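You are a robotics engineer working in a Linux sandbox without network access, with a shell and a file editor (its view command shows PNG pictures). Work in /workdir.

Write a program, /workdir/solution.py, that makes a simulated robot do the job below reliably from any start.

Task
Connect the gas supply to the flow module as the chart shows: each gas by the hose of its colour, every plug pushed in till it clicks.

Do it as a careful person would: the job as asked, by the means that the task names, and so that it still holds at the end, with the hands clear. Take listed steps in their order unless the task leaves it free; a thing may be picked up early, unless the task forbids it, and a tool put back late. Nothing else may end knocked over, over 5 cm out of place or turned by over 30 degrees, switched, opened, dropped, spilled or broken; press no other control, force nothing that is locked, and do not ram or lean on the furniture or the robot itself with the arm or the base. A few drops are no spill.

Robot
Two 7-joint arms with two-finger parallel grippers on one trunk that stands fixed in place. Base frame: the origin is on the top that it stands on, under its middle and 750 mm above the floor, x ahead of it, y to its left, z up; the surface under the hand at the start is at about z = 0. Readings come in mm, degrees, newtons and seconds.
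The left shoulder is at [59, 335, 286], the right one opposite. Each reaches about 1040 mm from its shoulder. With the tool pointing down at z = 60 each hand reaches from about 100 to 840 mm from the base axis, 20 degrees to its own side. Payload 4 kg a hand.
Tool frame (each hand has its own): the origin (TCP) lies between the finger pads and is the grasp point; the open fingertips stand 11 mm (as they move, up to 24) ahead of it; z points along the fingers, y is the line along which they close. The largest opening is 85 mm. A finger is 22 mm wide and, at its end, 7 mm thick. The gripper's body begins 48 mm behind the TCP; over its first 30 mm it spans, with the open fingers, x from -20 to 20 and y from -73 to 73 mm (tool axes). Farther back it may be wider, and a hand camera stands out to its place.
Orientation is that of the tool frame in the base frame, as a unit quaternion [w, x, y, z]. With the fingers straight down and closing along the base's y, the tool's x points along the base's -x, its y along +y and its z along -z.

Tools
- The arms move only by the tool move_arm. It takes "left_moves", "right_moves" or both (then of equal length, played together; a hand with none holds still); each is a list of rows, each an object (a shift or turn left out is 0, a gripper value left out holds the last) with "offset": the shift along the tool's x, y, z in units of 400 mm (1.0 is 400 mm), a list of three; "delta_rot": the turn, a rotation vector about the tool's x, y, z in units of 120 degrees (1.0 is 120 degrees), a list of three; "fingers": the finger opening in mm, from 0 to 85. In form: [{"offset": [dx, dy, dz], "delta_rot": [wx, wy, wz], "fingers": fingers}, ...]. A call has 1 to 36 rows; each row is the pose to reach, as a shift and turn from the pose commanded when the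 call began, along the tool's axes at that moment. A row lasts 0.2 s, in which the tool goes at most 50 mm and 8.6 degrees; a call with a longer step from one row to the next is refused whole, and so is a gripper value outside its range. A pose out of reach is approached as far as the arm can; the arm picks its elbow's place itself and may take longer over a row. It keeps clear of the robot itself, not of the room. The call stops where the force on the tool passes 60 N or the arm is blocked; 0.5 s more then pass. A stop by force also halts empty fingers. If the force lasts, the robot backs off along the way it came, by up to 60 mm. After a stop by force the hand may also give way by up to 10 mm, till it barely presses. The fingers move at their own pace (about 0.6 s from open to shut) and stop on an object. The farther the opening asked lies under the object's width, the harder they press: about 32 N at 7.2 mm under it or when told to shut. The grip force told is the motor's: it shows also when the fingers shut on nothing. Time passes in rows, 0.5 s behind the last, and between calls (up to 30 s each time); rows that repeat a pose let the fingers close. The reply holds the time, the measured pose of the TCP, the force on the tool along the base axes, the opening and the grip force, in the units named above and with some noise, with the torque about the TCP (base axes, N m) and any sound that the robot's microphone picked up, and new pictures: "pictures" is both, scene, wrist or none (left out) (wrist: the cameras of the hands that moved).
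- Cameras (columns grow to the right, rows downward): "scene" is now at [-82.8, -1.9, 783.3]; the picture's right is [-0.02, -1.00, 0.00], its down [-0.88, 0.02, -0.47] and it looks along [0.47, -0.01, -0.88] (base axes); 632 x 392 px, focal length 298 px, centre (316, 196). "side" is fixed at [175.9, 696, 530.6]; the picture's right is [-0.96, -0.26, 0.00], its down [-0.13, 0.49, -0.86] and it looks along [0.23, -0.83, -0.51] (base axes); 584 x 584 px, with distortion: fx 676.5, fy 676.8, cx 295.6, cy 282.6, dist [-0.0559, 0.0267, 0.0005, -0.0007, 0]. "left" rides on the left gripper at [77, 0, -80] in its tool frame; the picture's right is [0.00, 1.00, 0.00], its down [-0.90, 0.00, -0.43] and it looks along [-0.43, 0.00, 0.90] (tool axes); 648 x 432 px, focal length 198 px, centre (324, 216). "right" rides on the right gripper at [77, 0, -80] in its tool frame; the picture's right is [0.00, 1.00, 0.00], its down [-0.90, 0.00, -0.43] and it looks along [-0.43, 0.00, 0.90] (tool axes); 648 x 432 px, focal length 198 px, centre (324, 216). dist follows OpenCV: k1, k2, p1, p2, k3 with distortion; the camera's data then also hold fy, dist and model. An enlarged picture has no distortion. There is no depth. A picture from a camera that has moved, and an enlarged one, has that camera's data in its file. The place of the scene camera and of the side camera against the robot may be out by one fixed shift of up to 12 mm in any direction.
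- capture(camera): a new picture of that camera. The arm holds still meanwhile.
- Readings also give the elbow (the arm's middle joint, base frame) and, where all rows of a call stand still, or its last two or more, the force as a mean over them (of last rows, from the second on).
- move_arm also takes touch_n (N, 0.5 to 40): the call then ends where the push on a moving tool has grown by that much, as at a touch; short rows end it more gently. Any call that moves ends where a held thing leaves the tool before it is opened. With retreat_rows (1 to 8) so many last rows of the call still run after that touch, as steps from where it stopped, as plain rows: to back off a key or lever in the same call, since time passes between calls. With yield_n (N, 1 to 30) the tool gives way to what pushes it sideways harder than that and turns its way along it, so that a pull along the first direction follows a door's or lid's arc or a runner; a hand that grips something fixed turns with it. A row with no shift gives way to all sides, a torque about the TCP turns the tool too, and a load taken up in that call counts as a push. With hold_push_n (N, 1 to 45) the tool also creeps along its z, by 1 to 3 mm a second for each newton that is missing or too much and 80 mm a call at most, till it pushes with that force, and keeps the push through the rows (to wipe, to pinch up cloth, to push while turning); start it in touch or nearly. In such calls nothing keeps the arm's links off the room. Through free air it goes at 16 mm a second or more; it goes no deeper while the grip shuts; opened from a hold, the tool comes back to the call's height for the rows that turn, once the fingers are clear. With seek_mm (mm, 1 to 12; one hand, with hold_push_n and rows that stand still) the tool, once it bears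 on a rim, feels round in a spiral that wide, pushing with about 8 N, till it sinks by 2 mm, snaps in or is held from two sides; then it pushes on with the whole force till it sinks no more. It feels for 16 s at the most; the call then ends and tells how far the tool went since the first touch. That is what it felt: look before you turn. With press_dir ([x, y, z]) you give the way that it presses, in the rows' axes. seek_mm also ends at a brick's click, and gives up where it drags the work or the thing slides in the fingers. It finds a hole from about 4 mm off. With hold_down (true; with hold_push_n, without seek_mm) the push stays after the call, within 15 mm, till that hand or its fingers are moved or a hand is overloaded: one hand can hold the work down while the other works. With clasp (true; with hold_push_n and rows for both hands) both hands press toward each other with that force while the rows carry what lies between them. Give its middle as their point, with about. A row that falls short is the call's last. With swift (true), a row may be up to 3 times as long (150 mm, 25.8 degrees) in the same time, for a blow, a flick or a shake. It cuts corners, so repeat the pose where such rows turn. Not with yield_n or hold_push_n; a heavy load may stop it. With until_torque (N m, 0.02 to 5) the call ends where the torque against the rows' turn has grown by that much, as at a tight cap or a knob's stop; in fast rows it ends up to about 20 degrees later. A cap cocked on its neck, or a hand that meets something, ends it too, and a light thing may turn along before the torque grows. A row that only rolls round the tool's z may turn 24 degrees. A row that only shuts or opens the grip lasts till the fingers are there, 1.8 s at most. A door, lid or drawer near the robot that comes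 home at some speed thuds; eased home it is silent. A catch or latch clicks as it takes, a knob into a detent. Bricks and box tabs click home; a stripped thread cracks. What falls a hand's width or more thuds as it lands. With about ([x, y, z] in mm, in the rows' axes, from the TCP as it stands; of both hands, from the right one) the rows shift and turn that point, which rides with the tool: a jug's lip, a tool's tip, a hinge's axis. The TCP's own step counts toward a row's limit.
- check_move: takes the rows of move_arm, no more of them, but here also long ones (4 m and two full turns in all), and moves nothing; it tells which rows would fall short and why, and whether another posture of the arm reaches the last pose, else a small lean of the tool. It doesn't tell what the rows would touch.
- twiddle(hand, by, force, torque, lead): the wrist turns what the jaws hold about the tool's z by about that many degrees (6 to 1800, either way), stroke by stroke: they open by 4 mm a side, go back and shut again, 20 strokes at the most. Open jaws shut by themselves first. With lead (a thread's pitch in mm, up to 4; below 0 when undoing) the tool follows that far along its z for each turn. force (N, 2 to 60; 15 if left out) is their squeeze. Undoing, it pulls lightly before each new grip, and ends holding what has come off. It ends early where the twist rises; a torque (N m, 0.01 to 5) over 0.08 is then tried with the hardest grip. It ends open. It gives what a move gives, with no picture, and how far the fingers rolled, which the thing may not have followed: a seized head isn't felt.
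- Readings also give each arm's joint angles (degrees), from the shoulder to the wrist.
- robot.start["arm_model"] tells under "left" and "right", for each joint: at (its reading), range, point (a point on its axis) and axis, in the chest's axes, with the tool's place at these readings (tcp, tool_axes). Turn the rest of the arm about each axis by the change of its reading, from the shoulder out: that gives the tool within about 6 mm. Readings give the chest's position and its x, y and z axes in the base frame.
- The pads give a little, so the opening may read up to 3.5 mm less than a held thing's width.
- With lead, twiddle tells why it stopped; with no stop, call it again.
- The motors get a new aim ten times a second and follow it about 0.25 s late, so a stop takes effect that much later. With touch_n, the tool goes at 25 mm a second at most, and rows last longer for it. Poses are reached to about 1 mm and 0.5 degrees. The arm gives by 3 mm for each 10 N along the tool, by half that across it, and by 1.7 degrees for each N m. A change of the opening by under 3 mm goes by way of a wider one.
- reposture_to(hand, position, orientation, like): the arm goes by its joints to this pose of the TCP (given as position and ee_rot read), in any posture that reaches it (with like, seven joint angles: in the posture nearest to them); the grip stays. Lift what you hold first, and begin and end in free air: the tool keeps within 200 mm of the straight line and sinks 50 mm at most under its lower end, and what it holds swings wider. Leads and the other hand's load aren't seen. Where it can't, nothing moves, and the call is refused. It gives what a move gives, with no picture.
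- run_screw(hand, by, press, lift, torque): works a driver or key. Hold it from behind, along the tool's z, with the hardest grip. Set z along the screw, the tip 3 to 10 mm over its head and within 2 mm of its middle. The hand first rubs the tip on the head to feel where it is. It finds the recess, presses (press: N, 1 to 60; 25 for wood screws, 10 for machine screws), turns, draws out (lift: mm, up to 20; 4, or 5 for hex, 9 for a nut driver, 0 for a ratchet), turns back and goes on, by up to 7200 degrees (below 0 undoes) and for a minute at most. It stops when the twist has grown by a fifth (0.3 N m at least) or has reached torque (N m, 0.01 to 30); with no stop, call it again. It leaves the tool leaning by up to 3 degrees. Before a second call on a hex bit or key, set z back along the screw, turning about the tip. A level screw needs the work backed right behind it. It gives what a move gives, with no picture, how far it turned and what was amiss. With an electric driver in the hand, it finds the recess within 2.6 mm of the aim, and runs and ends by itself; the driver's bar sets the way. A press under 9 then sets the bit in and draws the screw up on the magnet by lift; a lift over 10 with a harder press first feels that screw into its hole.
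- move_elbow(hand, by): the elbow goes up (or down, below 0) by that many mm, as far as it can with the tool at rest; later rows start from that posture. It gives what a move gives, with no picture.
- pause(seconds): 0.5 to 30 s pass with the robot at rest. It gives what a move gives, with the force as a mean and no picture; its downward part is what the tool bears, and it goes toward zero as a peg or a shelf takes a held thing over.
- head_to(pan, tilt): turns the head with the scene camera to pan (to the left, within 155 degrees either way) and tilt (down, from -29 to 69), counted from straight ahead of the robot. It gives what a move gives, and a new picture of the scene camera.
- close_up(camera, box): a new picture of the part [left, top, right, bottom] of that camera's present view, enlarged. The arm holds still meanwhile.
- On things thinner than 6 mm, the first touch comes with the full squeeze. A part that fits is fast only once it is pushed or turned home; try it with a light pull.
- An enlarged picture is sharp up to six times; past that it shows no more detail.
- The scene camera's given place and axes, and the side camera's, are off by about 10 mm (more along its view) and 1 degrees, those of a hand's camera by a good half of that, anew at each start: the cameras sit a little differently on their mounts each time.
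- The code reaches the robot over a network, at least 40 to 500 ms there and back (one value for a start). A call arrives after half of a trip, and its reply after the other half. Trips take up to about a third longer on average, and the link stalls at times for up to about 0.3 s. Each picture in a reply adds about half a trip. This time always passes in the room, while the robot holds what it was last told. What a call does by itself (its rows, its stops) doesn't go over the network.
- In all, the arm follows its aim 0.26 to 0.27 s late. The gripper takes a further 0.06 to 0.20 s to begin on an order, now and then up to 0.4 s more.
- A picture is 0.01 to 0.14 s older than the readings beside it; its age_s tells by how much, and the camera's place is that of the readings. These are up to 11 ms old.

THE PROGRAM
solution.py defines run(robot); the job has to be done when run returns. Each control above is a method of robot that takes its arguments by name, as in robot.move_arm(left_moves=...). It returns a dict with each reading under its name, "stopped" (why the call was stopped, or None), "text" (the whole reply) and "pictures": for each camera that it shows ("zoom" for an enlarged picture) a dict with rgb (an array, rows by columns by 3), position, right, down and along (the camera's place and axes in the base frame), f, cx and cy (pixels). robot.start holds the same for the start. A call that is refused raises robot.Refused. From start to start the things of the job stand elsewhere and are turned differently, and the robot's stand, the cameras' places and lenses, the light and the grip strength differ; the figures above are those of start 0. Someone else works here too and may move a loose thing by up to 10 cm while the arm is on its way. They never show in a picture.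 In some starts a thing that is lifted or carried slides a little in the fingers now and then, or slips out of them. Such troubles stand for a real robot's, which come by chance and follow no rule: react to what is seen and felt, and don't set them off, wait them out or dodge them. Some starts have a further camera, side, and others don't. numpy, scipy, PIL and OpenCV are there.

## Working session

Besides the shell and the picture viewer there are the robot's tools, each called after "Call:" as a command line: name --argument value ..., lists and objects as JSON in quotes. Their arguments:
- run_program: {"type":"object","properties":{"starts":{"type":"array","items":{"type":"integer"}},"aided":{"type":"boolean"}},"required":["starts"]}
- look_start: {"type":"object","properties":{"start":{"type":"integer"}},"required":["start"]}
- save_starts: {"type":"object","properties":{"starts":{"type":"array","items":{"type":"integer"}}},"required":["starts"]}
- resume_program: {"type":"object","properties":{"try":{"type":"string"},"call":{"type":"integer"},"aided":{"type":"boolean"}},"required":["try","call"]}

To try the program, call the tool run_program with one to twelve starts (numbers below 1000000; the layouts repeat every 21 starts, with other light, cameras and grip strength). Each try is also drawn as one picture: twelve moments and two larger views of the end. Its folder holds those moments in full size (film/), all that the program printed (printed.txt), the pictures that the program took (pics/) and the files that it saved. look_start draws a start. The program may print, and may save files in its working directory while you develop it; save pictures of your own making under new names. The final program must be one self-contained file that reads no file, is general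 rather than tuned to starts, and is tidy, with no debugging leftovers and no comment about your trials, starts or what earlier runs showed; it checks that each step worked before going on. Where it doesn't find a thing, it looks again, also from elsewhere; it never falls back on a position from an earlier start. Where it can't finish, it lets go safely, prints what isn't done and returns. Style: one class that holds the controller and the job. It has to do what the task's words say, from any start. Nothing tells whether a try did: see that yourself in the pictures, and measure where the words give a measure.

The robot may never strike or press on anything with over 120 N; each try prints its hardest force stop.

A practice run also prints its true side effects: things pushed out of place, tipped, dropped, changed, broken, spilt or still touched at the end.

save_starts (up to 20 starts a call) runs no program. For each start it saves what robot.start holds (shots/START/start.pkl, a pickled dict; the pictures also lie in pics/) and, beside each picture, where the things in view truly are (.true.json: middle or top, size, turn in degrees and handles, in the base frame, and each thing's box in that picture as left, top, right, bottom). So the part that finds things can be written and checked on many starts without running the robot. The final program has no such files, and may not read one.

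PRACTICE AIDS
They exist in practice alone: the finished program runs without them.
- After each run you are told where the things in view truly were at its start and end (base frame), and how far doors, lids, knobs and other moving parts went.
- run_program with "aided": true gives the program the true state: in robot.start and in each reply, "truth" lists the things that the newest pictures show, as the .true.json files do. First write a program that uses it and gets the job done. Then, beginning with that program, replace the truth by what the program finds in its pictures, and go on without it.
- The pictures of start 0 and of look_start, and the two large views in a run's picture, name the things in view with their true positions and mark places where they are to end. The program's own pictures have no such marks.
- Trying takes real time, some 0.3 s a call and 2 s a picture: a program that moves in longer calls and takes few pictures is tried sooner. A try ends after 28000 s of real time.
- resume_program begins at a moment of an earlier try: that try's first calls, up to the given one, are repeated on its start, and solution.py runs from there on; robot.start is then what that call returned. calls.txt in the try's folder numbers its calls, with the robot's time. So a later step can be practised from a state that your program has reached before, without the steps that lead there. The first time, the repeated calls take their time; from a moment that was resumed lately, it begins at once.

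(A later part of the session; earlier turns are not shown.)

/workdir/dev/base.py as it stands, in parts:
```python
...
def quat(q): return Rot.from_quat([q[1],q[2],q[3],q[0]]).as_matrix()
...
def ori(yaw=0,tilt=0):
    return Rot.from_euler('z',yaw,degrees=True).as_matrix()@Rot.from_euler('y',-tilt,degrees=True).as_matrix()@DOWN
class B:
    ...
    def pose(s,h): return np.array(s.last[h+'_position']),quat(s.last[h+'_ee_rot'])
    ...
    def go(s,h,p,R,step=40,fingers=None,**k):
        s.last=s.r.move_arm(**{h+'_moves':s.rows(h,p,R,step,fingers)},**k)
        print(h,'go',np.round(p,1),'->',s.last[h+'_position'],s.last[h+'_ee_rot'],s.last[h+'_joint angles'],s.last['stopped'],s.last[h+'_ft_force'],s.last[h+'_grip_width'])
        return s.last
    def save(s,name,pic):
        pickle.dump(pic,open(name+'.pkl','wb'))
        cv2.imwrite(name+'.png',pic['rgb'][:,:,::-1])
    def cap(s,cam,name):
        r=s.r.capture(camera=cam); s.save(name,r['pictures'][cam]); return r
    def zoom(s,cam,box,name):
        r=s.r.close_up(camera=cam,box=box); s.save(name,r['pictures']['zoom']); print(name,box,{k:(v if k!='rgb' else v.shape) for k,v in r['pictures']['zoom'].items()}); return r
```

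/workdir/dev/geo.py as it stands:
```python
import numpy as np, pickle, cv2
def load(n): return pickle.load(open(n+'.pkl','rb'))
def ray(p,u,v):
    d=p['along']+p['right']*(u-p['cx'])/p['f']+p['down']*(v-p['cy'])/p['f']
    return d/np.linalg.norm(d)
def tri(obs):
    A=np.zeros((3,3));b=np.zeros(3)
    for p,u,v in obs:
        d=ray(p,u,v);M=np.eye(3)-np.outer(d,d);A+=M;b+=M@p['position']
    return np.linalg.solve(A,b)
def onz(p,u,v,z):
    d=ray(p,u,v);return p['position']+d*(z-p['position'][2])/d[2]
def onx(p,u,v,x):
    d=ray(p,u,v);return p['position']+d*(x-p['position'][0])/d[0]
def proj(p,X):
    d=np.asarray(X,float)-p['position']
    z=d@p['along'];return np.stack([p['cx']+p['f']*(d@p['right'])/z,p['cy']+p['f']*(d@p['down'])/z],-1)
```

View /tmp/a.png

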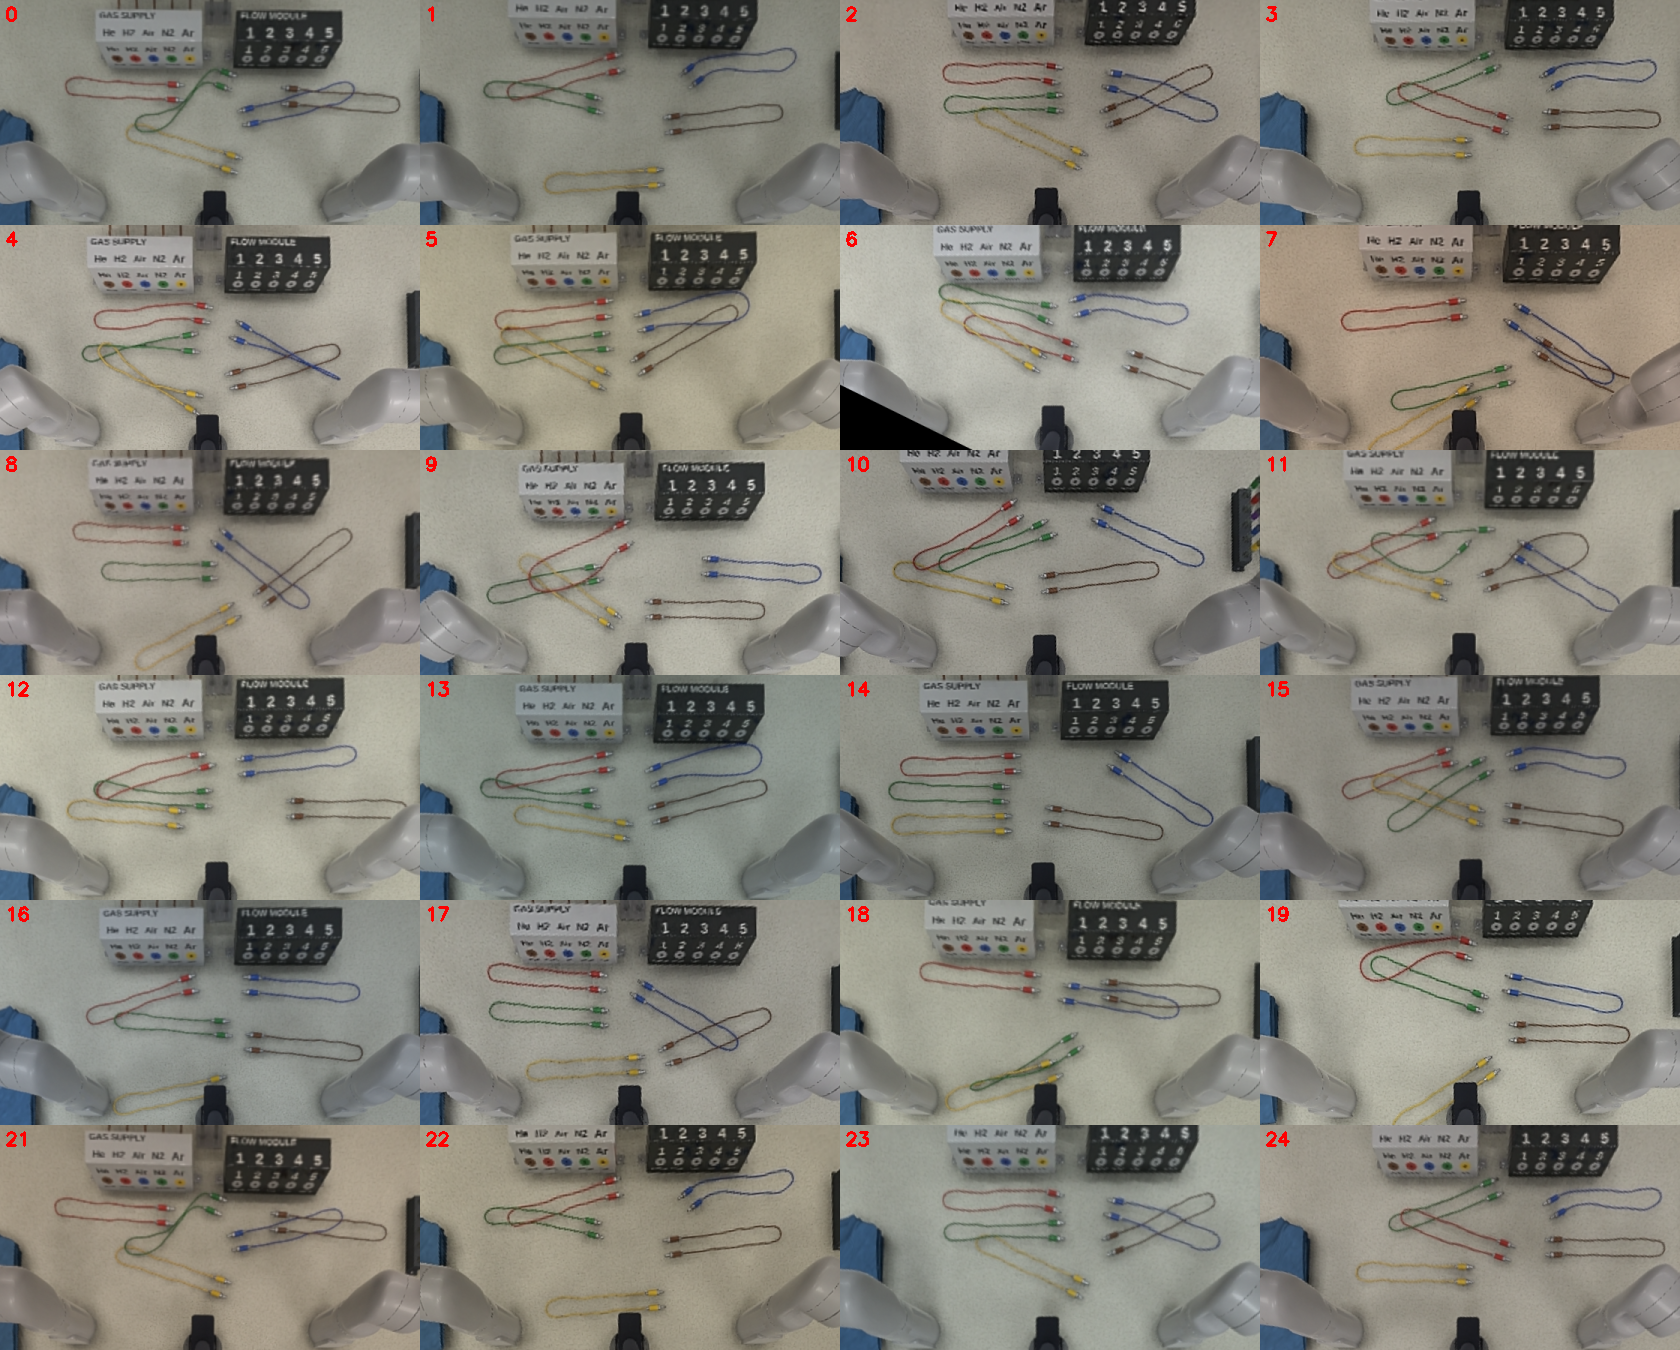

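View /workdir/runs/003_start0/film.png

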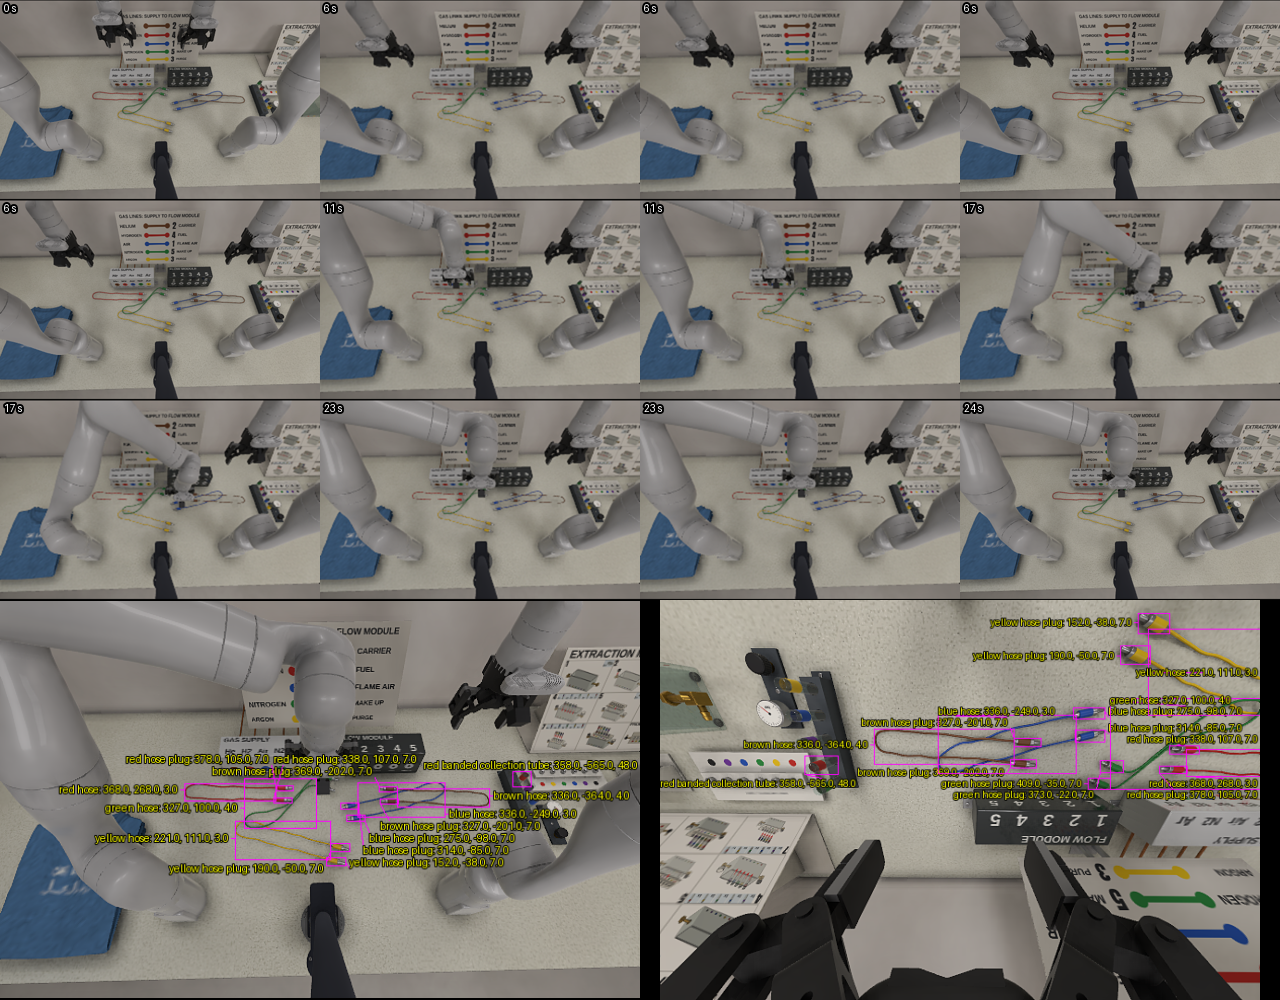

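```bash
cd /workdir && cat > dev/e2.py <<'EOF'
def run(robot):
    b=B(robot)
    b.go('right',[300,-400,300],ori(-40))
    k=0
    for p,yaw,tilt in [([330,120,130],0,15),([340,120,110],40,10),([330,130,110],-40,10),([330,-170,130],0,15),([340,-150,110],40,10),([330,-170,110],-40,10),([330,0,220],0,0),([330,0,170],0,35)]:
        b.go('left',p,ori(yaw,tilt))
        b.cap('left',f'c{k}')
        b.zoom('left',[162,108,486,324],f'cz{k}')
        k+=1
    b.go('left',[280,0,200],ori(0,0))
    for w in (85,40,26,14,0):
        b.last=robot.move_arm(left_moves=[{'fingers':w}])
        print(b.last['left_grip_width'])
        b.cap('left',f'f{w}')
        b.zoom('left',[270,230,378,302],f'fz{w}')
    b.zoom('side',[0,0,584,584],'side')
    b.go('left',[280,0,200],ori(90,0),fingers=85)
    b.go('left',[260,0,200],ori(180,20))
    b.cap('left','mast')
    b.go('left',[280,0,200],ori(90,0))
    b.go('left',[280,0,200],ori(0,0))
    for p,yaw,tilt in [([110,40,26],-90,12),([110,-70,26],-90,12),([80,0,26],-90,12),([350,100,26],-90,12),([350,100,26],-130,12),([170,-60,26],90,12),([80,0,26],90,12),([60,0,26],0,12)]:
        p0,R0=b.pose('left')
        r=robot.check_move(left_moves=[{'offset':(R0.T@(np.array(p)-p0)/400).tolist(),'delta_rot':(Rot.from_matrix(R0.T@ori(yaw,tilt)).as_rotvec(degrees=True)/120).tolist()}])
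        print(p,yaw,r)
    b.go('left',[300,400,300],ori(40))
    b.go('right',[280,0,200],ori(0,0))
    for p,yaw,tilt in [([110,40,26],-90,12),([110,-70,26],-90,12),([80,0,26],-90,12),([350,100,26],-90,12),([350,100,26],-130,12),([170,-60,26],90,12),([80,0,26],90,12),([60,0,26],0,12)]:
        p0,R0=b.pose('right')
        r=robot.check_move(right_moves=[{'offset':(R0.T@(np.array(p)-p0)/400).tolist(),'delta_rot':(Rot.from_matrix(R0.T@ori(yaw,tilt)).as_rotvec(degrees=True)/120).tolist()}])
        print(p,yaw,r['text'])
EOF
python3 - <<'EOF'
s=open('/workdir/dev/base.py').read()
s=s.replace("        pickle.dump(pic,open(name+'.pkl','wb'))","        pickle.dump(dict(pic,last={k:v for k,v in s.last.items() if k not in ('pictures','truth')}),open(name+'.pkl','wb'))").replace("; print(name,box,{k:(v if k!='rgb' else v.shape) for k,v in r['pictures']['zoom'].items()})","")
open('/workdir/dev/base.py','w').write(s)
EOF
cat dev/base.py dev/e2.py > solution.py
```

```text
(no output)
```

Call:
run_program --starts '[0]' --aided true

```text
start 0: the program ran to its end; ended at 62 s after 65 calls; force stops 0; side effects: none; picture: runs/004_start0/film.png
truly, at the start (base frame, mm): brown hose middle [336.0, -364.0, 4.0]; brown hose plug middle [327.0, -201.0, 7.0], turned -58.0 degrees; brown hose plug middle [369.0, -202.0, 7.0], turned -30.0 degrees; red hose middle [368.0, 268.0, 3.0]; red hose plug middle [338.0, 107.0, 7.0], turned -3.0 degrees; red hose plug middle [378.0, 105.0, 7.0], turned -3.0 degrees; blue hose middle [336.0, -249.0, 3.0]; blue hose plug middle [275.0, -98.0, 7.0], turned 11.0 degrees; blue hose plug middle [314.0, -85.0, 7.0], turned 16.0 degrees; green hose middle [327.0, 100.0, 4.0]; green hose plug middle [373.0,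 -22.0, 7.0], turned -19.0 degrees; green hose plug middle [409.0, -35.0, 7.0], turned 160.0 degrees; yellow hose middle [221.0, 111.0, 3.0]; yellow hose plug middle [152.0, -38.0, 7.0], turned 162.0 degrees; yellow hose plug middle [190.0, -50.0, 7.0], turned 162.0 degrees
truly, at the end (base frame, mm): brown hose middle [336.0, -364.0, 4.0]; brown hose plug middle [327.0, -201.0, 7.0], turned -58.0 degrees; brown hose plug middle [369.0, -202.0, 7.0], turned -30.0 degrees; red hose middle [368.0, 268.0, 3.0]; red hose plug middle [338.0, 107.0, 7.0], turned -3.0 degrees; red hose plug middle [378.0, 105.0, 7.0], turned -3.0 degrees; blue hose middle [336.0, -249.0, 3.0]; blue hose plug middle [275.0, -98.0, 7.0], turned 11.0 degrees; blue hose plug middle [314.0, -85.0, 7.0], turned 16.0 degrees; green hose middle [327.0, 100.0, 4.0]; green hose plug middle [373.0, -22.0, 7.0], turned -19.0 degrees; green hose plug middle [409.0, -35.0, 7.0], turned 160.0 degrees; yellow hose middle [221.0, 111.0, 3.0]; yellow hose plug middle [152.0, -38.0, 7.0], turned 162.0 degrees; yellow hose plug middle [190.0, -50.0, 7.0], turned 162.0 degrees; folded blue lab t-shirt middle [133.0, 618.0, 29.0], turned -89.0 degrees
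8.0, 7.0]], 'top_z': 7.0}, {'name': 'blue hose plug', 'centre': [275.0, -98.0, 7.0], 'size': [14.0, 14.0, 52.0], 'yaw': 11.0, 'tilt': 90, 'foot_top_z': [0.0, 14.0]}, {'name': 'blue hose plug', 'centre': [314.0, -85.0, 7.0], 'size': [14.0, 14.0, 52.0], 'yaw': 16.0, 'tilt': 90, 'foot_top_z': [0.0, 14.0]}, {'name': 'green hose', 'centre': [327.0, 100.0, 4.0], 'corners': [[254.0, 193.0, 8.0], [417.0, -12.0, 7.0], [419.0, -8.0, 7.0], [277.0, 210.0, 6.0]], 'top_z': 8.0}, {'name': 'green hose plug', 'centre': [373.0, -22.0, 7.0], 'size': [14.0, 14.0, 52.0], 'yaw': -19.0, 'tilt': 90, 'foot_top_z': [-1.0, 15.0]}, {'name': 'green hose plug', 'centre': [409.0, -35.0, 7.0], 'size': [14.0, 14.0, 52.0], 'yaw': 160.0, 'tilt': 90, 'foot_top_z': [0.0, 14.0]}, {'name': 'yellow hose', 'centre': [221.0, 111.0, 3.0], 'corners': [[159.0, -15.0, 7.0], [197.0, -27.0, 7.0], [273.0, 219.0, 2.0], [240.0, 231.0, 2.0]], 'top_z': 7.0}, {'name': 'yellow hose plug', 'centre': [152.0, -38.0, 7.0], 'size': [14.0, 14.0, 52.0], 'yaw': 162.0, 'tilt': 90, 'foot_top_z': [0.0, 14.0]}, {'name': 'yellow hose plug', 'centre': [190.0, -50.0, 7.0], 'size': [14.0, 14.0, 52.0], 'yaw': 162.0, 'tilt': 90, 'foot_top_z': [0.0, 14.0]}, {'name': 'purple banded collection tube', 'centre': [320.0, -565.0, 48.0], 'size': [16.0, 15.0, 88.0], 'yaw': -90.0, 'tilt': 0, 'foot_top_z': [4.0, 92.0]}], 'pictures': {}}
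left go [300 400 300] -> [302.3, 397.3, 301.1] [-0.003, -0.341, 0.94, 0.002] [-18.4, -6.3, -2.4, 113.6, -0.1, 73.1, 156.1] None [-0.3, -0.1, -0.3] 85.4
right go [280   0 200] -> [279.1, -2.9, 192.0] [0.001, 0.002, 1.0, -0.001] [19.6, 28.0, -51.9, 105.1, 25.6, 59.4, 98.1] None [0.1, 0.2, -0.3] 85.2
[110, 40, 26] -90 every row is in reach
[110, -70, 26] -90 every row is in reach
[80, 0, 26] -90 right hand would fall short: row 1 (row 1: the arm would meet the robot's body; short by 38.0 mm and 13.0 degrees; no clear posture reaches the last pose from here)
[350, 100, 26] -90 every row is in reach
[350, 100, 26] -130 every row is in reach
[170, -60, 26] 90 every row is in reach
[80, 0, 26] 90 right hand would fall short: row 1 (row 1: the arm would meet the robot's body; short by 38.0 mm and 13.0 degrees; no clear posture reaches the last pose from here)
[60, 0, 26] 0 right hand would fall short: row 1 (row 1: the arm would meet the robot's body; short by 72.0 mm and 3.0 degrees; no clear posture reaches the last pose from here; it does with the tool turned by [-21.0, 21.0, -4.0] degrees about the base axes)
```

```bash
cd /workdir/runs; d=$(ls -d 0* | tail -1); echo $d; cd $d; cut -c1-420 printed.txt | grep -v "^left go" | head -60; cat > /workdir/dev/mont.py <<'EOF'
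import sys,cv2,numpy as np
out,cols,w=sys.argv[1],int(sys.argv[2]),int(sys.argv[3])
ims=[]
for n in sys.argv[4:]:
    im=cv2.imread(n if n.endswith('.png') else n+'.png'); im=cv2.resize(im,(w,w*2//3),interpolation=cv2.INTER_AREA)
    cv2.putText(im,n.split('/')[-1][:-4] if n.endswith('.png') else n.split('/')[-1],(4,16),0,0.5,(255,0,255),1); ims.append(im)
while len(ims)%cols: ims.append(np.zeros_like(ims[0]))
cv2.imwrite(out,np.vstack([np.hstack(ims[i:i+cols]) for i in range(0,len(ims),cols)]))
EOF
python3 /workdir/dev/mont.py /tmp/a.png 3 480 c0 c1 c2 c3 c4 c5 c6 c7 mast f26 fz26 fz14
```

```text
004_start0
right go [ 300 -400  300] -> [302.3, -399.3, 303.4] [-0.002, 0.342, 0.94, 0.001] [-38.2, -6.4, -19.0, 112.9, -2.3, 73.4, 159.9] None [-0.1, -0.1, -0.1] 85.2
85.5
40.5
25.6
13.6
0.1
[110, 40, 26] -90 {'stopped': None, 'text': 'every row is in reach', 'every row is in reach': '', 'truth': [{'name': 'brown hose', 'centre': [336.0, -364.0, 4.0], 'corners': [[314.0, -488.0, 2.0], [341.0, -490.0, 2.0], [367.0, -226.0, 7.0], [325.0, -225.0, 7.0]], 'top_z': 8.0}, {'name': 'brown hose plug', 'centre': [327.0, -201.0, 7.0], 'size': [14.0, 14.0, 52.0], 'yaw': -58.0, 'tilt': 89, 'foot_top_z': [0.0, 15.0]},
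[110, -70, 26] -90 {'stopped': None, 'text': 'every row is in reach', 'every row is in reach': '', 'truth': [{'name': 'brown hose', 'centre': [336.0, -364.0, 4.0], 'corners': [[314.0, -488.0, 2.0], [341.0, -490.0, 2.0], [367.0, -226.0, 7.0], [325.0, -225.0, 7.0]], 'top_z': 8.0}, {'name': 'brown hose plug', 'centre': [327.0, -201.0, 7.0], 'size': [14.0, 14.0, 52.0], 'yaw': -58.0, 'tilt': 89, 'foot_top_z': [0.0, 15.0]}
[80, 0, 26] -90 {'stopped': None, 'text': "left hand would fall short: row 1 (row 1: the arm would meet the robot's body; short by 38.0 mm and 13.0 degrees; no clear posture reaches the last pose from here)", 'left hand would fall short': "row 1 (row 1: the arm would meet the robot's body; short by 38.0 mm and 13.0 degrees; no clear posture reaches the last pose from here)", 'truth': [{'name': 'brown hose', 'centre':
[350, 100, 26] -90 {'stopped': None, 'text': 'every row is in reach', 'every row is in reach': '', 'truth': [{'name': 'brown hose', 'centre': [336.0, -364.0, 4.0], 'corners': [[314.0, -488.0, 2.0], [341.0, -490.0, 2.0], [367.0, -226.0, 7.0], [325.0, -225.0, 7.0]], 'top_z': 8.0}, {'name': 'brown hose plug', 'centre': [327.0, -201.0, 7.0], 'size': [14.0, 14.0, 52.0], 'yaw': -58.0, 'tilt': 89, 'foot_top_z': [0.0, 15.0]}
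[350, 100, 26] -130 {'stopped': None, 'text': 'left hand would fall short: row 1 (row 1: joint 6, 7 at its end (1 is at the shoulder); short by 35.0 mm and 21.0 degrees; another posture of the arm reaches the last pose)', 'left hand would fall short': 'row 1 (row 1: joint 6, 7 at its end (1 is at the shoulder); short by 35.0 mm and 21.0 degrees; another posture of the arm reaches the last pose)', 'truth': [{'name': '
[170, -60, 26] 90 {'stopped': None, 'text': 'every row is in reach', 'every row is in reach': '', 'truth': [{'name': 'brown hose', 'centre': [336.0, -364.0, 4.0], 'corners': [[314.0, -488.0, 2.0], [341.0, -490.0, 2.0], [367.0, -226.0, 7.0], [325.0, -225.0, 7.0]], 'top_z': 8.0}, {'name': 'brown hose plug', 'centre': [327.0, -201.0, 7.0], 'size': [14.0, 14.0, 52.0], 'yaw': -58.0, 'tilt': 89, 'foot_top_z': [0.0, 15.0]},
[80, 0, 26] 90 {'stopped': None, 'text': "left hand would fall short: row 1 (row 1: the arm would meet the robot's body; short by 38.0 mm and 13.0 degrees; no clear posture reaches the last pose from here)", 'left hand would fall short': "row 1 (row 1: the arm would meet the robot's body; short by 38.0 mm and 13.0 degrees; no clear posture reaches the last pose from here)", 'truth': [{'name': 'brown hose', 'centre': 
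[60, 0, 26] 0 {'stopped': None, 'text': "left hand would fall short: row 1 (row 1: the arm would meet the robot's body; short by 72.0 mm and 3.0 degrees; no clear posture reaches the last pose from here; it does with the tool turned by [21.0, 21.0, 4.0] degrees about the base axes)", 'left hand would fall short': "row 1 (row 1: the arm would meet the robot's body; short by 72.0 mm and 3.0 degrees; no clear posture re
right go [280   0 200] -> [279.1, -2.9, 192.0] [0.001, 0.002, 1.0, -0.001] [19.6, 28.0, -51.9, 105.1, 25.6, 59.4, 98.1] None [0.1, 0.2, -0.3] 85.2
[110, 40, 26] -90 every row is in reach
[110, -70, 26] -90 every row is in reach
[80, 0, 26] -90 right hand would fall short: row 1 (row 1: the arm would meet the robot's body; short by 38.0 mm and 13.0 degrees; no clear posture reaches the last pose from here)
[350, 100, 26] -90 every row is in reach
[350, 100, 26] -130 every row is in reach
[170, -60, 26] 90 every row is in reach
[80, 0, 26] 90 right hand would fall short: row 1 (row 1: the arm would meet the robot's body; short by 38.0 mm and 13.0 degrees; no clear posture reaches the last pose from here)
[60, 0, 26] 0 right hand would fall short: row 1 (row 1: the arm would meet the robot's body; short by 72.0 mm and 3.0 degrees; no clear posture reaches the last pose from here; it does with the tool turned by [-21.0, 21.0, -4.0] degrees about the base axes)
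```

View /tmp/a.png

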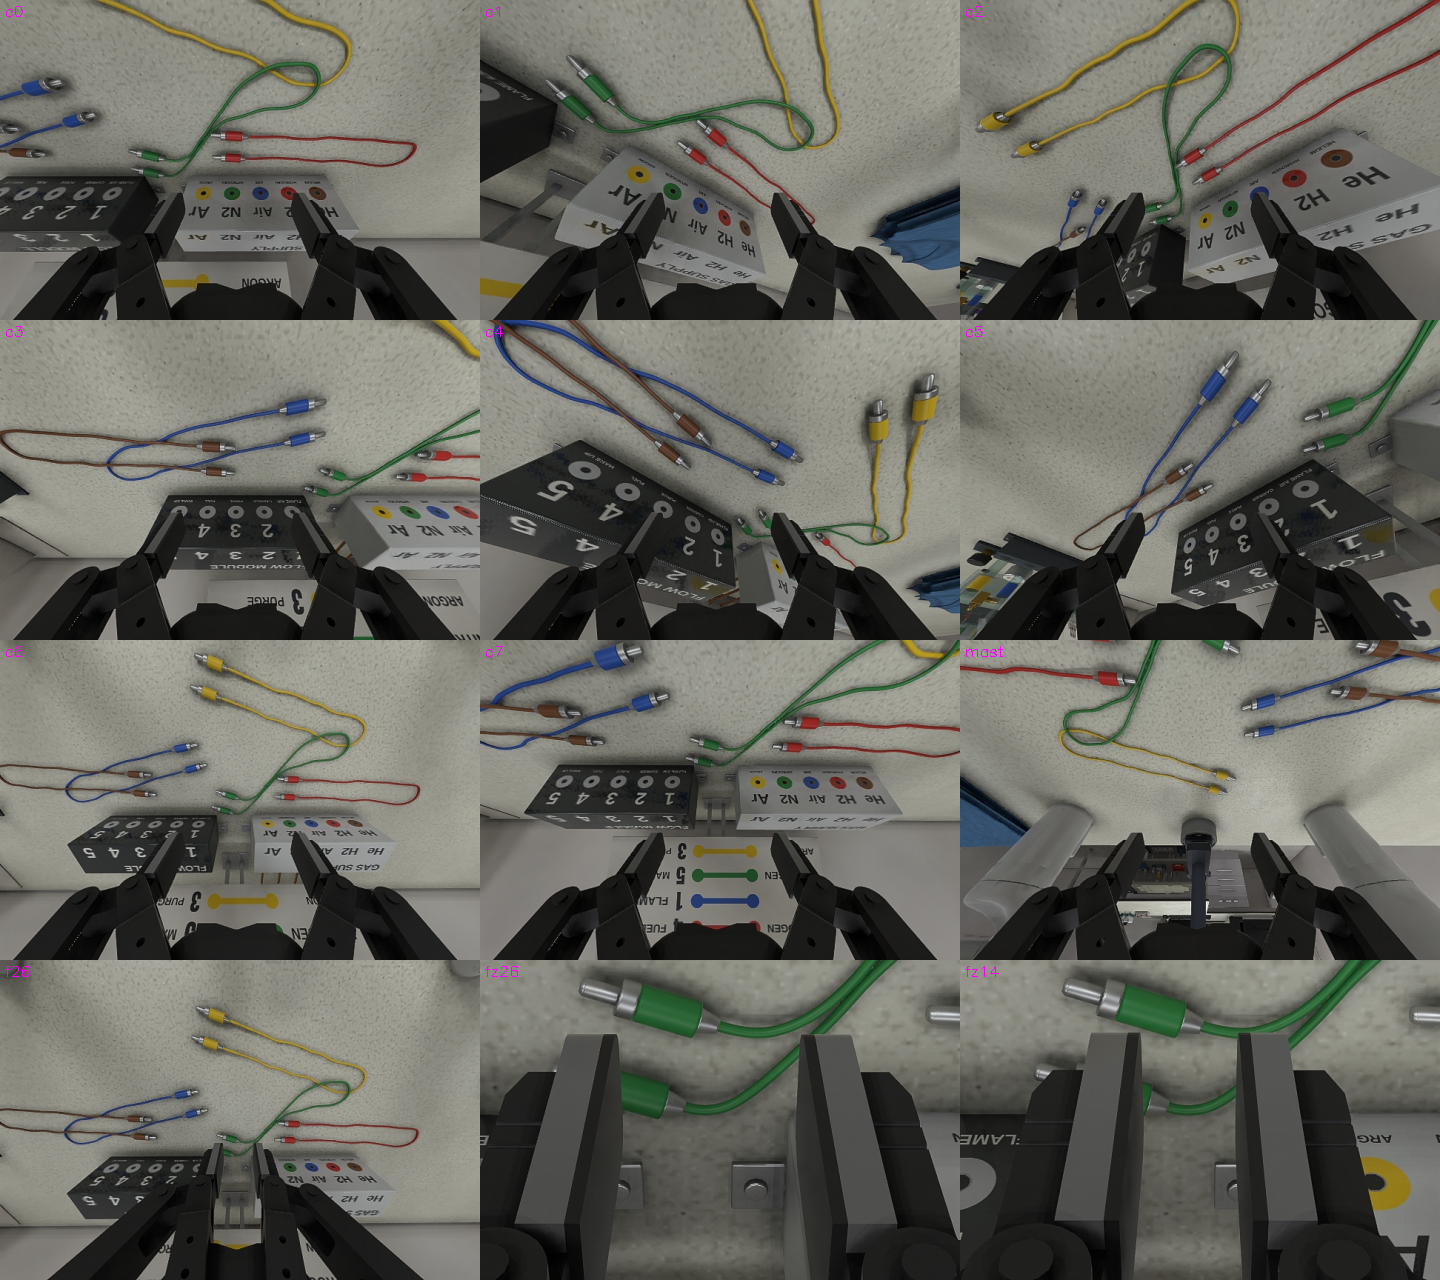

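```bash
cd /workdir/runs/004_start0; grep "^left go" printed.txt | cut -c1-200; cat > /workdir/dev/t1.py <<'EOF'
import sys; sys.path.insert(0,'/workdir/dev')
from geo import *
def face(p,c,half=(140,45),res=0.25):
    ys,zs=np.meshgrid(np.arange(half[0],-half[0],-res),np.arange(half[1],-half[1],-res))
    P=np.stack([np.full_like(ys,c[0]),c[1]+ys,c[2]+zs],-1)
    uv=proj(p,P).astype(np.float32)
    return cv2.remap(p['rgb'][:,:,::-1],uv[...,0]-.5,uv[...,1]-.5,cv2.INTER_CUBIC)
cv2.imwrite('/tmp/a.png',np.vstack([face(load('cz0'),(428,154,45)),face(load('cz3'),(428,-178,45))]))
EOF
python3 /workdir/dev/t1.py
```

```text
left go [330 120 130] -> [328.4, 120.1, 129.7] [0.131, 0.001, 0.991, 0.001] [27.7, 17.2, -24.5, 130.9, 40.1, 29.7, 94.9] None [-0.2, 0.7, 0.6] 85.5
left go [340 120 110] -> [343.1, 120.2, 111.2] [0.083, -0.34, 0.936, 0.03] [31.7, 24.3, -17.5, 121.6, 28.5, 38.2, 69.3] None [-0.2, -1.0, 0.5] 85.5
left go [330 130 110] -> [328.7, 131.2, 108.0] [0.081, 0.341, 0.936, -0.031] [1.4, 23.9, -43.3, 132.1, 40.6, 25.2, 142.9] None [1.0, -0.3, 0.4] 85.5
left go [ 330 -170  130] -> [329.6, -170.8, 132.2] [0.13, -0.002, 0.992, 0.001] [55.0, 43.6, -25.1, 82.1, 37.4, 58.7, 86.3] None [0.8, 0.0, -0.8] 85.5
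left go [ 340 -150  110] -> [340.5, -151.6, 108.9] [0.082, -0.34, 0.937, 0.028] [56.0, 47.1, -17.0, 75.7, 24.6, 63.7, 60.0] None [-0.6, 0.2, -0.6] 85.5
left go [ 330 -170  110] -> [331.2, -169.2, 110.7] [0.082, 0.339, 0.937, -0.029] [41.9, 46.4, -38.3, 86.8, 41.5, 51.9, 125.7] None [-0.2, -0.5, -1.0] 85.5
left go [330   0 220] -> [327.2, 3.3, 219.6] [-0.002, 0.003, 1.0, -0.001] [22.1, 25.9, -40.7, 97.3, 18.3, 63.7, 112.3] None [0.6, -0.1, -0.2] 85.5
left go [330   0 170] -> [332.0, -2.7, 170.7] [0.302, -0.002, 0.953, 0.0] [66.7, 22.6, -9.6, 120.9, 60.0, 44.8, 57.2] None [0.7, 0.3, 0.2] 85.5
left go [280   0 200] -> [280.2, 0.5, 197.8] [0.003, 0.002, 1.0, 0.003] [29.4, 23.4, -36.9, 104.2, 16.8, 58.0, 107.1] None [-0.7, -0.1, -0.6] 85.5
left go [280   0 200] -> [280.1, -0.2, 201.7] [0.002, 0.708, -0.707, -0.004] [43.1, 20.0, -16.9, 104.0, 6.4, 57.4, 27.3] None [0.2, 0.3, 0.3] 85.4
left go [260   0 200] -> [260.9, 0.0, 199.8] [0.0, 0.985, 0.001, -0.172] [47.9, 26.2, 1.3, 97.0, -15.7, 71.3, -39.7] None [0.0, 0.6, 0.1] 85.4
left go [280   0 200] -> [279.5, -0.4, 200.2] [-0.002, -0.706, 0.708, -0.002] [43.2, 19.7, -17.0, 104.8, 6.6, 56.2, 27.3] None [0.4, -0.4, -0.1] 85.4
left go [280   0 200] -> [279.2, 0.8, 200.6] [0.003, 0.0, 1.0, 0.0] [28.9, 23.0, -37.2, 104.3, 16.4, 58.1, 107.2] None [0.2, -0.2, 0.1] 85.4
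left go [300 400 300] -> [302.3, 397.3, 301.1] [-0.003, -0.341, 0.94, 0.002] [-18.4, -6.3, -2.4, 113.6, -0.1, 73.1, 156.1] None [-0.3, -0.1, -0.3] 85.4
```

View /tmp/a.png

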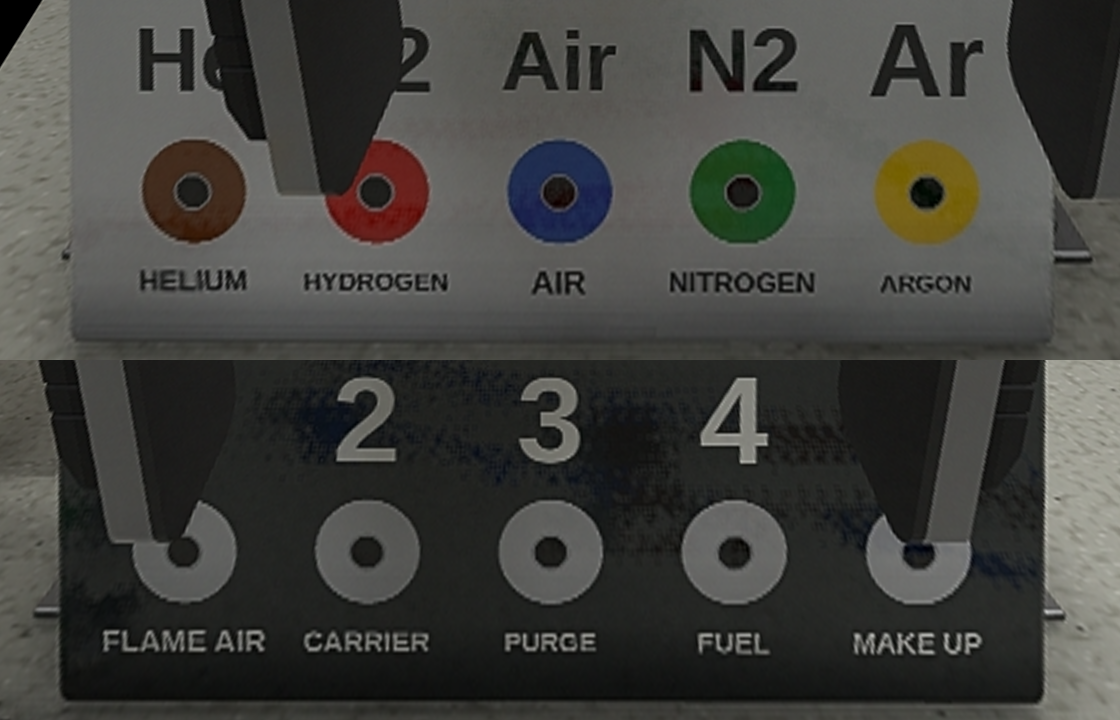

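```bash
cd /workdir/runs/004_start0; cat > /workdir/dev/t2.py <<'EOF'
import sys,time; sys.path.insert(0,'/workdir/dev')
from geo import *
from base import quat
from scipy.spatial.transform import Rotation as Rot
from scipy.optimize import least_squares
def sample(p,P):
    uv=proj(p,P).astype(np.float32)
    return cv2.remap(p['img'],uv[...,0]-.5,uv[...,1]-.5,cv2.INTER_LINEAR,borderValue=(np.nan,)*3)
def ring(p,c):
    c=np.array(c,float)
    a=np.linspace(0,2*np.pi,48,endpoint=False); U=np.stack([0*a,np.cos(a),np.sin(a)],-1)
    for span in (6,3,2):
        r=np.arange(13-span,13+span,.1)
        S=sample(p,c+U[:,None]*r[None,:,None])
        if np.isnan(S).any(): return None
        from scipy.ndimage import gaussian_filter1d as g1
        G=np.linalg.norm(g1(S,4,axis=1,order=1,mode='nearest'),axis=2)
        rr=r[G.argmax(1)]
        A=np.stack([np.cos(a),np.sin(a),0*a+1,np.cos(2*a),np.sin(2*a)],1)
        w=np.ones(48)
        for it in range(6):
            x=np.linalg.lstsq(A*w[:,None],rr*w,rcond=None)[0]; e=rr-A@x; w=1/np.sqrt(1+(e/.3)**2)
        c=c+[0,x[0],x[1]]
    return proj(p,c),(np.abs(e)<.5).mean(),x[2:]
obs=[];V={}
S0=np.array([[428,154+46*(2-i),42] for i in range(5)]+[[428,-177+46*(2-i),42] for i in range(5)],float)
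for n in [f'c{k}' for k in range(8)]+[f'cz{k}' for k in range(8)]:
    p=load(n); p['img']=p['rgb'].astype(np.float32); V[n]=p
    for i,c in enumerate(S0):
        if (c-p['position'])@p['along']<30: continue
        o=ring(p,c)
        if o and o[1]>.9 and abs(o[2][0]-13)<.8: obs.append((n,i,o[0]))
    print(n,[i for m,i,_ in obs if m==n], p['age_s'])
def corr(p,x):
    R=np.stack([p['right'],p['down'],p['along']],1)
    R2=R@Rot.from_rotvec(x[3:6],degrees=True).as_matrix()
    return dict(p,position=p['position']+R@x[:3],right=R2[:,0],down=R2[:,1],along=R2[:,2])
for sel in ('c','cz'):
  O=[o for o in obs if o[0][:-1]==sel]
  def res(x):
    out=[]
    for n,i,uv in O:
        b=x[6+5*(i//5):11+5*(i//5)]
        c=b[:3]+b[4]*(2-i%5)*np.array([-np.sin(np.radians(b[3])),np.cos(np.radians(b[3])),0])
        p=V[n]
        out+=list((proj(corr(p,x),c)-uv)*198/p['f'])
    return np.array(out)
  r=least_squares(res,np.r_[np.zeros(6),428,154,42,0,46,428,-177,42,0,46],loss='soft_l1',f_scale=.3)
  print(np.round(r.x,2),np.std(r.fun))
  print(np.round(np.sqrt(np.diag(np.linalg.inv(r.jac.T@r.jac)))*np.std(r.fun),2))
  e=res(r.x).reshape(-1,2)
  for n in sorted({o[0] for o in O}): print(n,np.round(e[[o[0]==n for o in O]].mean(0),2),np.round(e[[o[0]==n for o in O]].std(0),2))
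p=V['cz0'];print(quat(p['last']['left_ee_rot']).T@(p['position']-p['last']['left_position']))
EOF
python3 /workdir/dev/t2.py
```

```text
c0 [0, 2, 3, 4] 0.13
c1 [1, 2, 3, 4] 0.129
c2 [0, 1, 3, 4] 0.126
c3 [6, 7, 8] 0.128
c4 [5, 6, 8, 9] 0.11
c5 [5, 7, 8, 9] 0.124
c6 [] 0.113
c7 [1, 3, 4, 5, 6, 8] 0.11
cz0 [0, 2, 3, 4] 0.125
cz1 [0, 1, 2, 3, 4] 0.123
cz2 [1, 3, 4] 0.124
cz3 [6, 7, 8] 0.113
cz4 [5, 6, 7, 8] 0.105
cz5 [7, 8, 9] 0.109
cz6 [1, 2, 3, 4, 5, 6, 7, 8] 0.13
cz7 [2, 3, 4, 5, 6, 7] 0.128
[ 9.2000e-01 -1.2600e+00 -1.1700e+00  5.2000e-01  3.2000e-01 -2.1000e-01
  4.2550e+02  1.5676e+02  3.9820e+01  5.0000e-02  4.6060e+01  4.2581e+02
 -1.7328e+02  3.9900e+01  1.0000e-01  4.6040e+01] 0.1469082864622558
[0.22 0.27 0.23 0.06 0.05 0.03 0.14 0.12 0.41 0.07 0.05 0.15 0.12 0.42
 0.07 0.05]
c0 [0.19 0.05] [0.02 0.03]
c1 [-0.05 -0.13] [0.05 0.03]
c2 [-0.03  0.05] [0.08 0.03]
c3 [ 0.21 -0.42] [0.07 0.04]
c4 [-0.11  0.13] [0.04 0.04]
c5 [-0.09  0.03] [0.08 0.06]
c7 [0.02 0.03] [0.1  0.02]
[ 1.1500e+00 -1.6200e+00 -1.1700e+00  4.1000e-01  2.2000e-01 -1.8000e-01
  4.2529e+02  1.5658e+02  4.0250e+01  1.0000e-02  4.5970e+01  4.2589e+02
 -1.7341e+02  3.9800e+01  7.0000e-02  4.6060e+01] 0.05052352041128159
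[0.06 0.09 0.06 0.02 0.01 0.01 0.04 0.04 0.09 0.02 0.02 0.04 0.04 0.09
 0.02 0.02]
cz0 [ 0.03 -0.06] [0.04 0.01]
cz1 [-0.03 -0.05] [0.04 0.03]
cz2 [0.01 0.05] [0.05 0.03]
cz3 [-0.02 -0.07] [0.02 0.01]
cz4 [0.   0.04] [0.02 0.04]
cz5 [-0.02 -0.03] [0.03 0.03]
cz6 [0.01 0.04] [0.04 0.03]
cz7 [0.   0.05] [0.04 0.05]
[ 76.14820764   0.86658074 -79.92971607]
```

```bash
cd /workdir && cat > dev/e3.py <<'EOF'
def tr(b):
    r=b.r.capture(camera='scene')
    print([(t['name'],t['centre'],t.get('yaw'),t.get('tilt')) for t in r['truth'] if 'plug' in t['name']])
def still(b,h,n=2,**k):
    b.last=b.r.move_arm(**{h+'_moves':[{'offset':[0,0,0]}]*n},**k); return b.last
def run(robot):
    b=B(robot)
    b.go('right',[300,-450,300],ori(-40))
    yaw=101.5; R=ori(yaw,12); g=np.array([276.4,-104.9,7])
    tcp=g-20.2*R[:,2]
    b.go('left',tcp+[0,0,70],R,fingers=30); still(b,'left')
    b.cap('left','g0')
    b.go('left',tcp+[0,0,8],R,step=20); still(b,'left')
    b.zoom('left',[243,200,405,308],'g1')
    b.go('left',tcp+[0,0,-5],R,step=2,touch_n=3); print(b.last['text'])
    still(b,'left')
    b.go('left',tcp,R,step=2)
    b.last=robot.move_arm(left_moves=[{'fingers':0}]); print(b.last['text'])
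    b.zoom('left',[270,220,378,292],'g2')
    b.go('left',tcp+[0,0,80],R,step=20); still(b,'left')
    b.zoom('left',[270,220,378,292],'g3')
    b.cap('left','g4')
    R=ori(0,12)
    hole=np.array([425.5,156.6,40.])
    tcp=hole-[33,0,0]-20.2*R[:,2]
    b.go('left',tcp+[-50,0,50],R,step=25); still(b,'left')
    b.cap('left','g5'); b.cap('side','s5')
    b.go('left',tcp+[-8,0,0],R,step=15); still(b,'left')
    b.go('left',tcp+[-8,0,0],R,step=15); still(b,'left')
    b.zoom('left',[270,220,378,292],'g6')
    b.zoom('side',[130,330,280,480],'s6')
    for k in range(12):
        b.last=robot.move_arm(left_moves=[{'offset':(R.T@[2.5,0,0]/400).tolist()}]*2)
        l=b.last; print(k,l['left_position'],l['left_ft_force'],l['left_moment'],l['left_grip_width'],l['stopped'],[x for x in l['text'].split('\n') if 'sound' in x or 'click' in x])
        if abs(l['left_ft_force'][0])>35: break
    print(b.last['text'])
    b.zoom('left',[270,220,378,292],'g7')
    b.zoom('side',[130,330,280,480],'s7')
    tr(b)
    for k in range(7):
        b.last=robot.move_arm(left_moves=[{'offset':(R.T@[-2,0,0]/400).tolist()}]*2)
        l=b.last; print(k,l['left_position'],l['left_ft_force'],l['left_moment'],l['left_grip_width'],l['stopped'],[x for x in l['text'].split('\n') if 'sound' in x or 'click' in x])
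    b.zoom('left',[270,220,378,292],'g8')
EOF
cat dev/base.py dev/e3.py > solution.py
```

```text
(no output)
```

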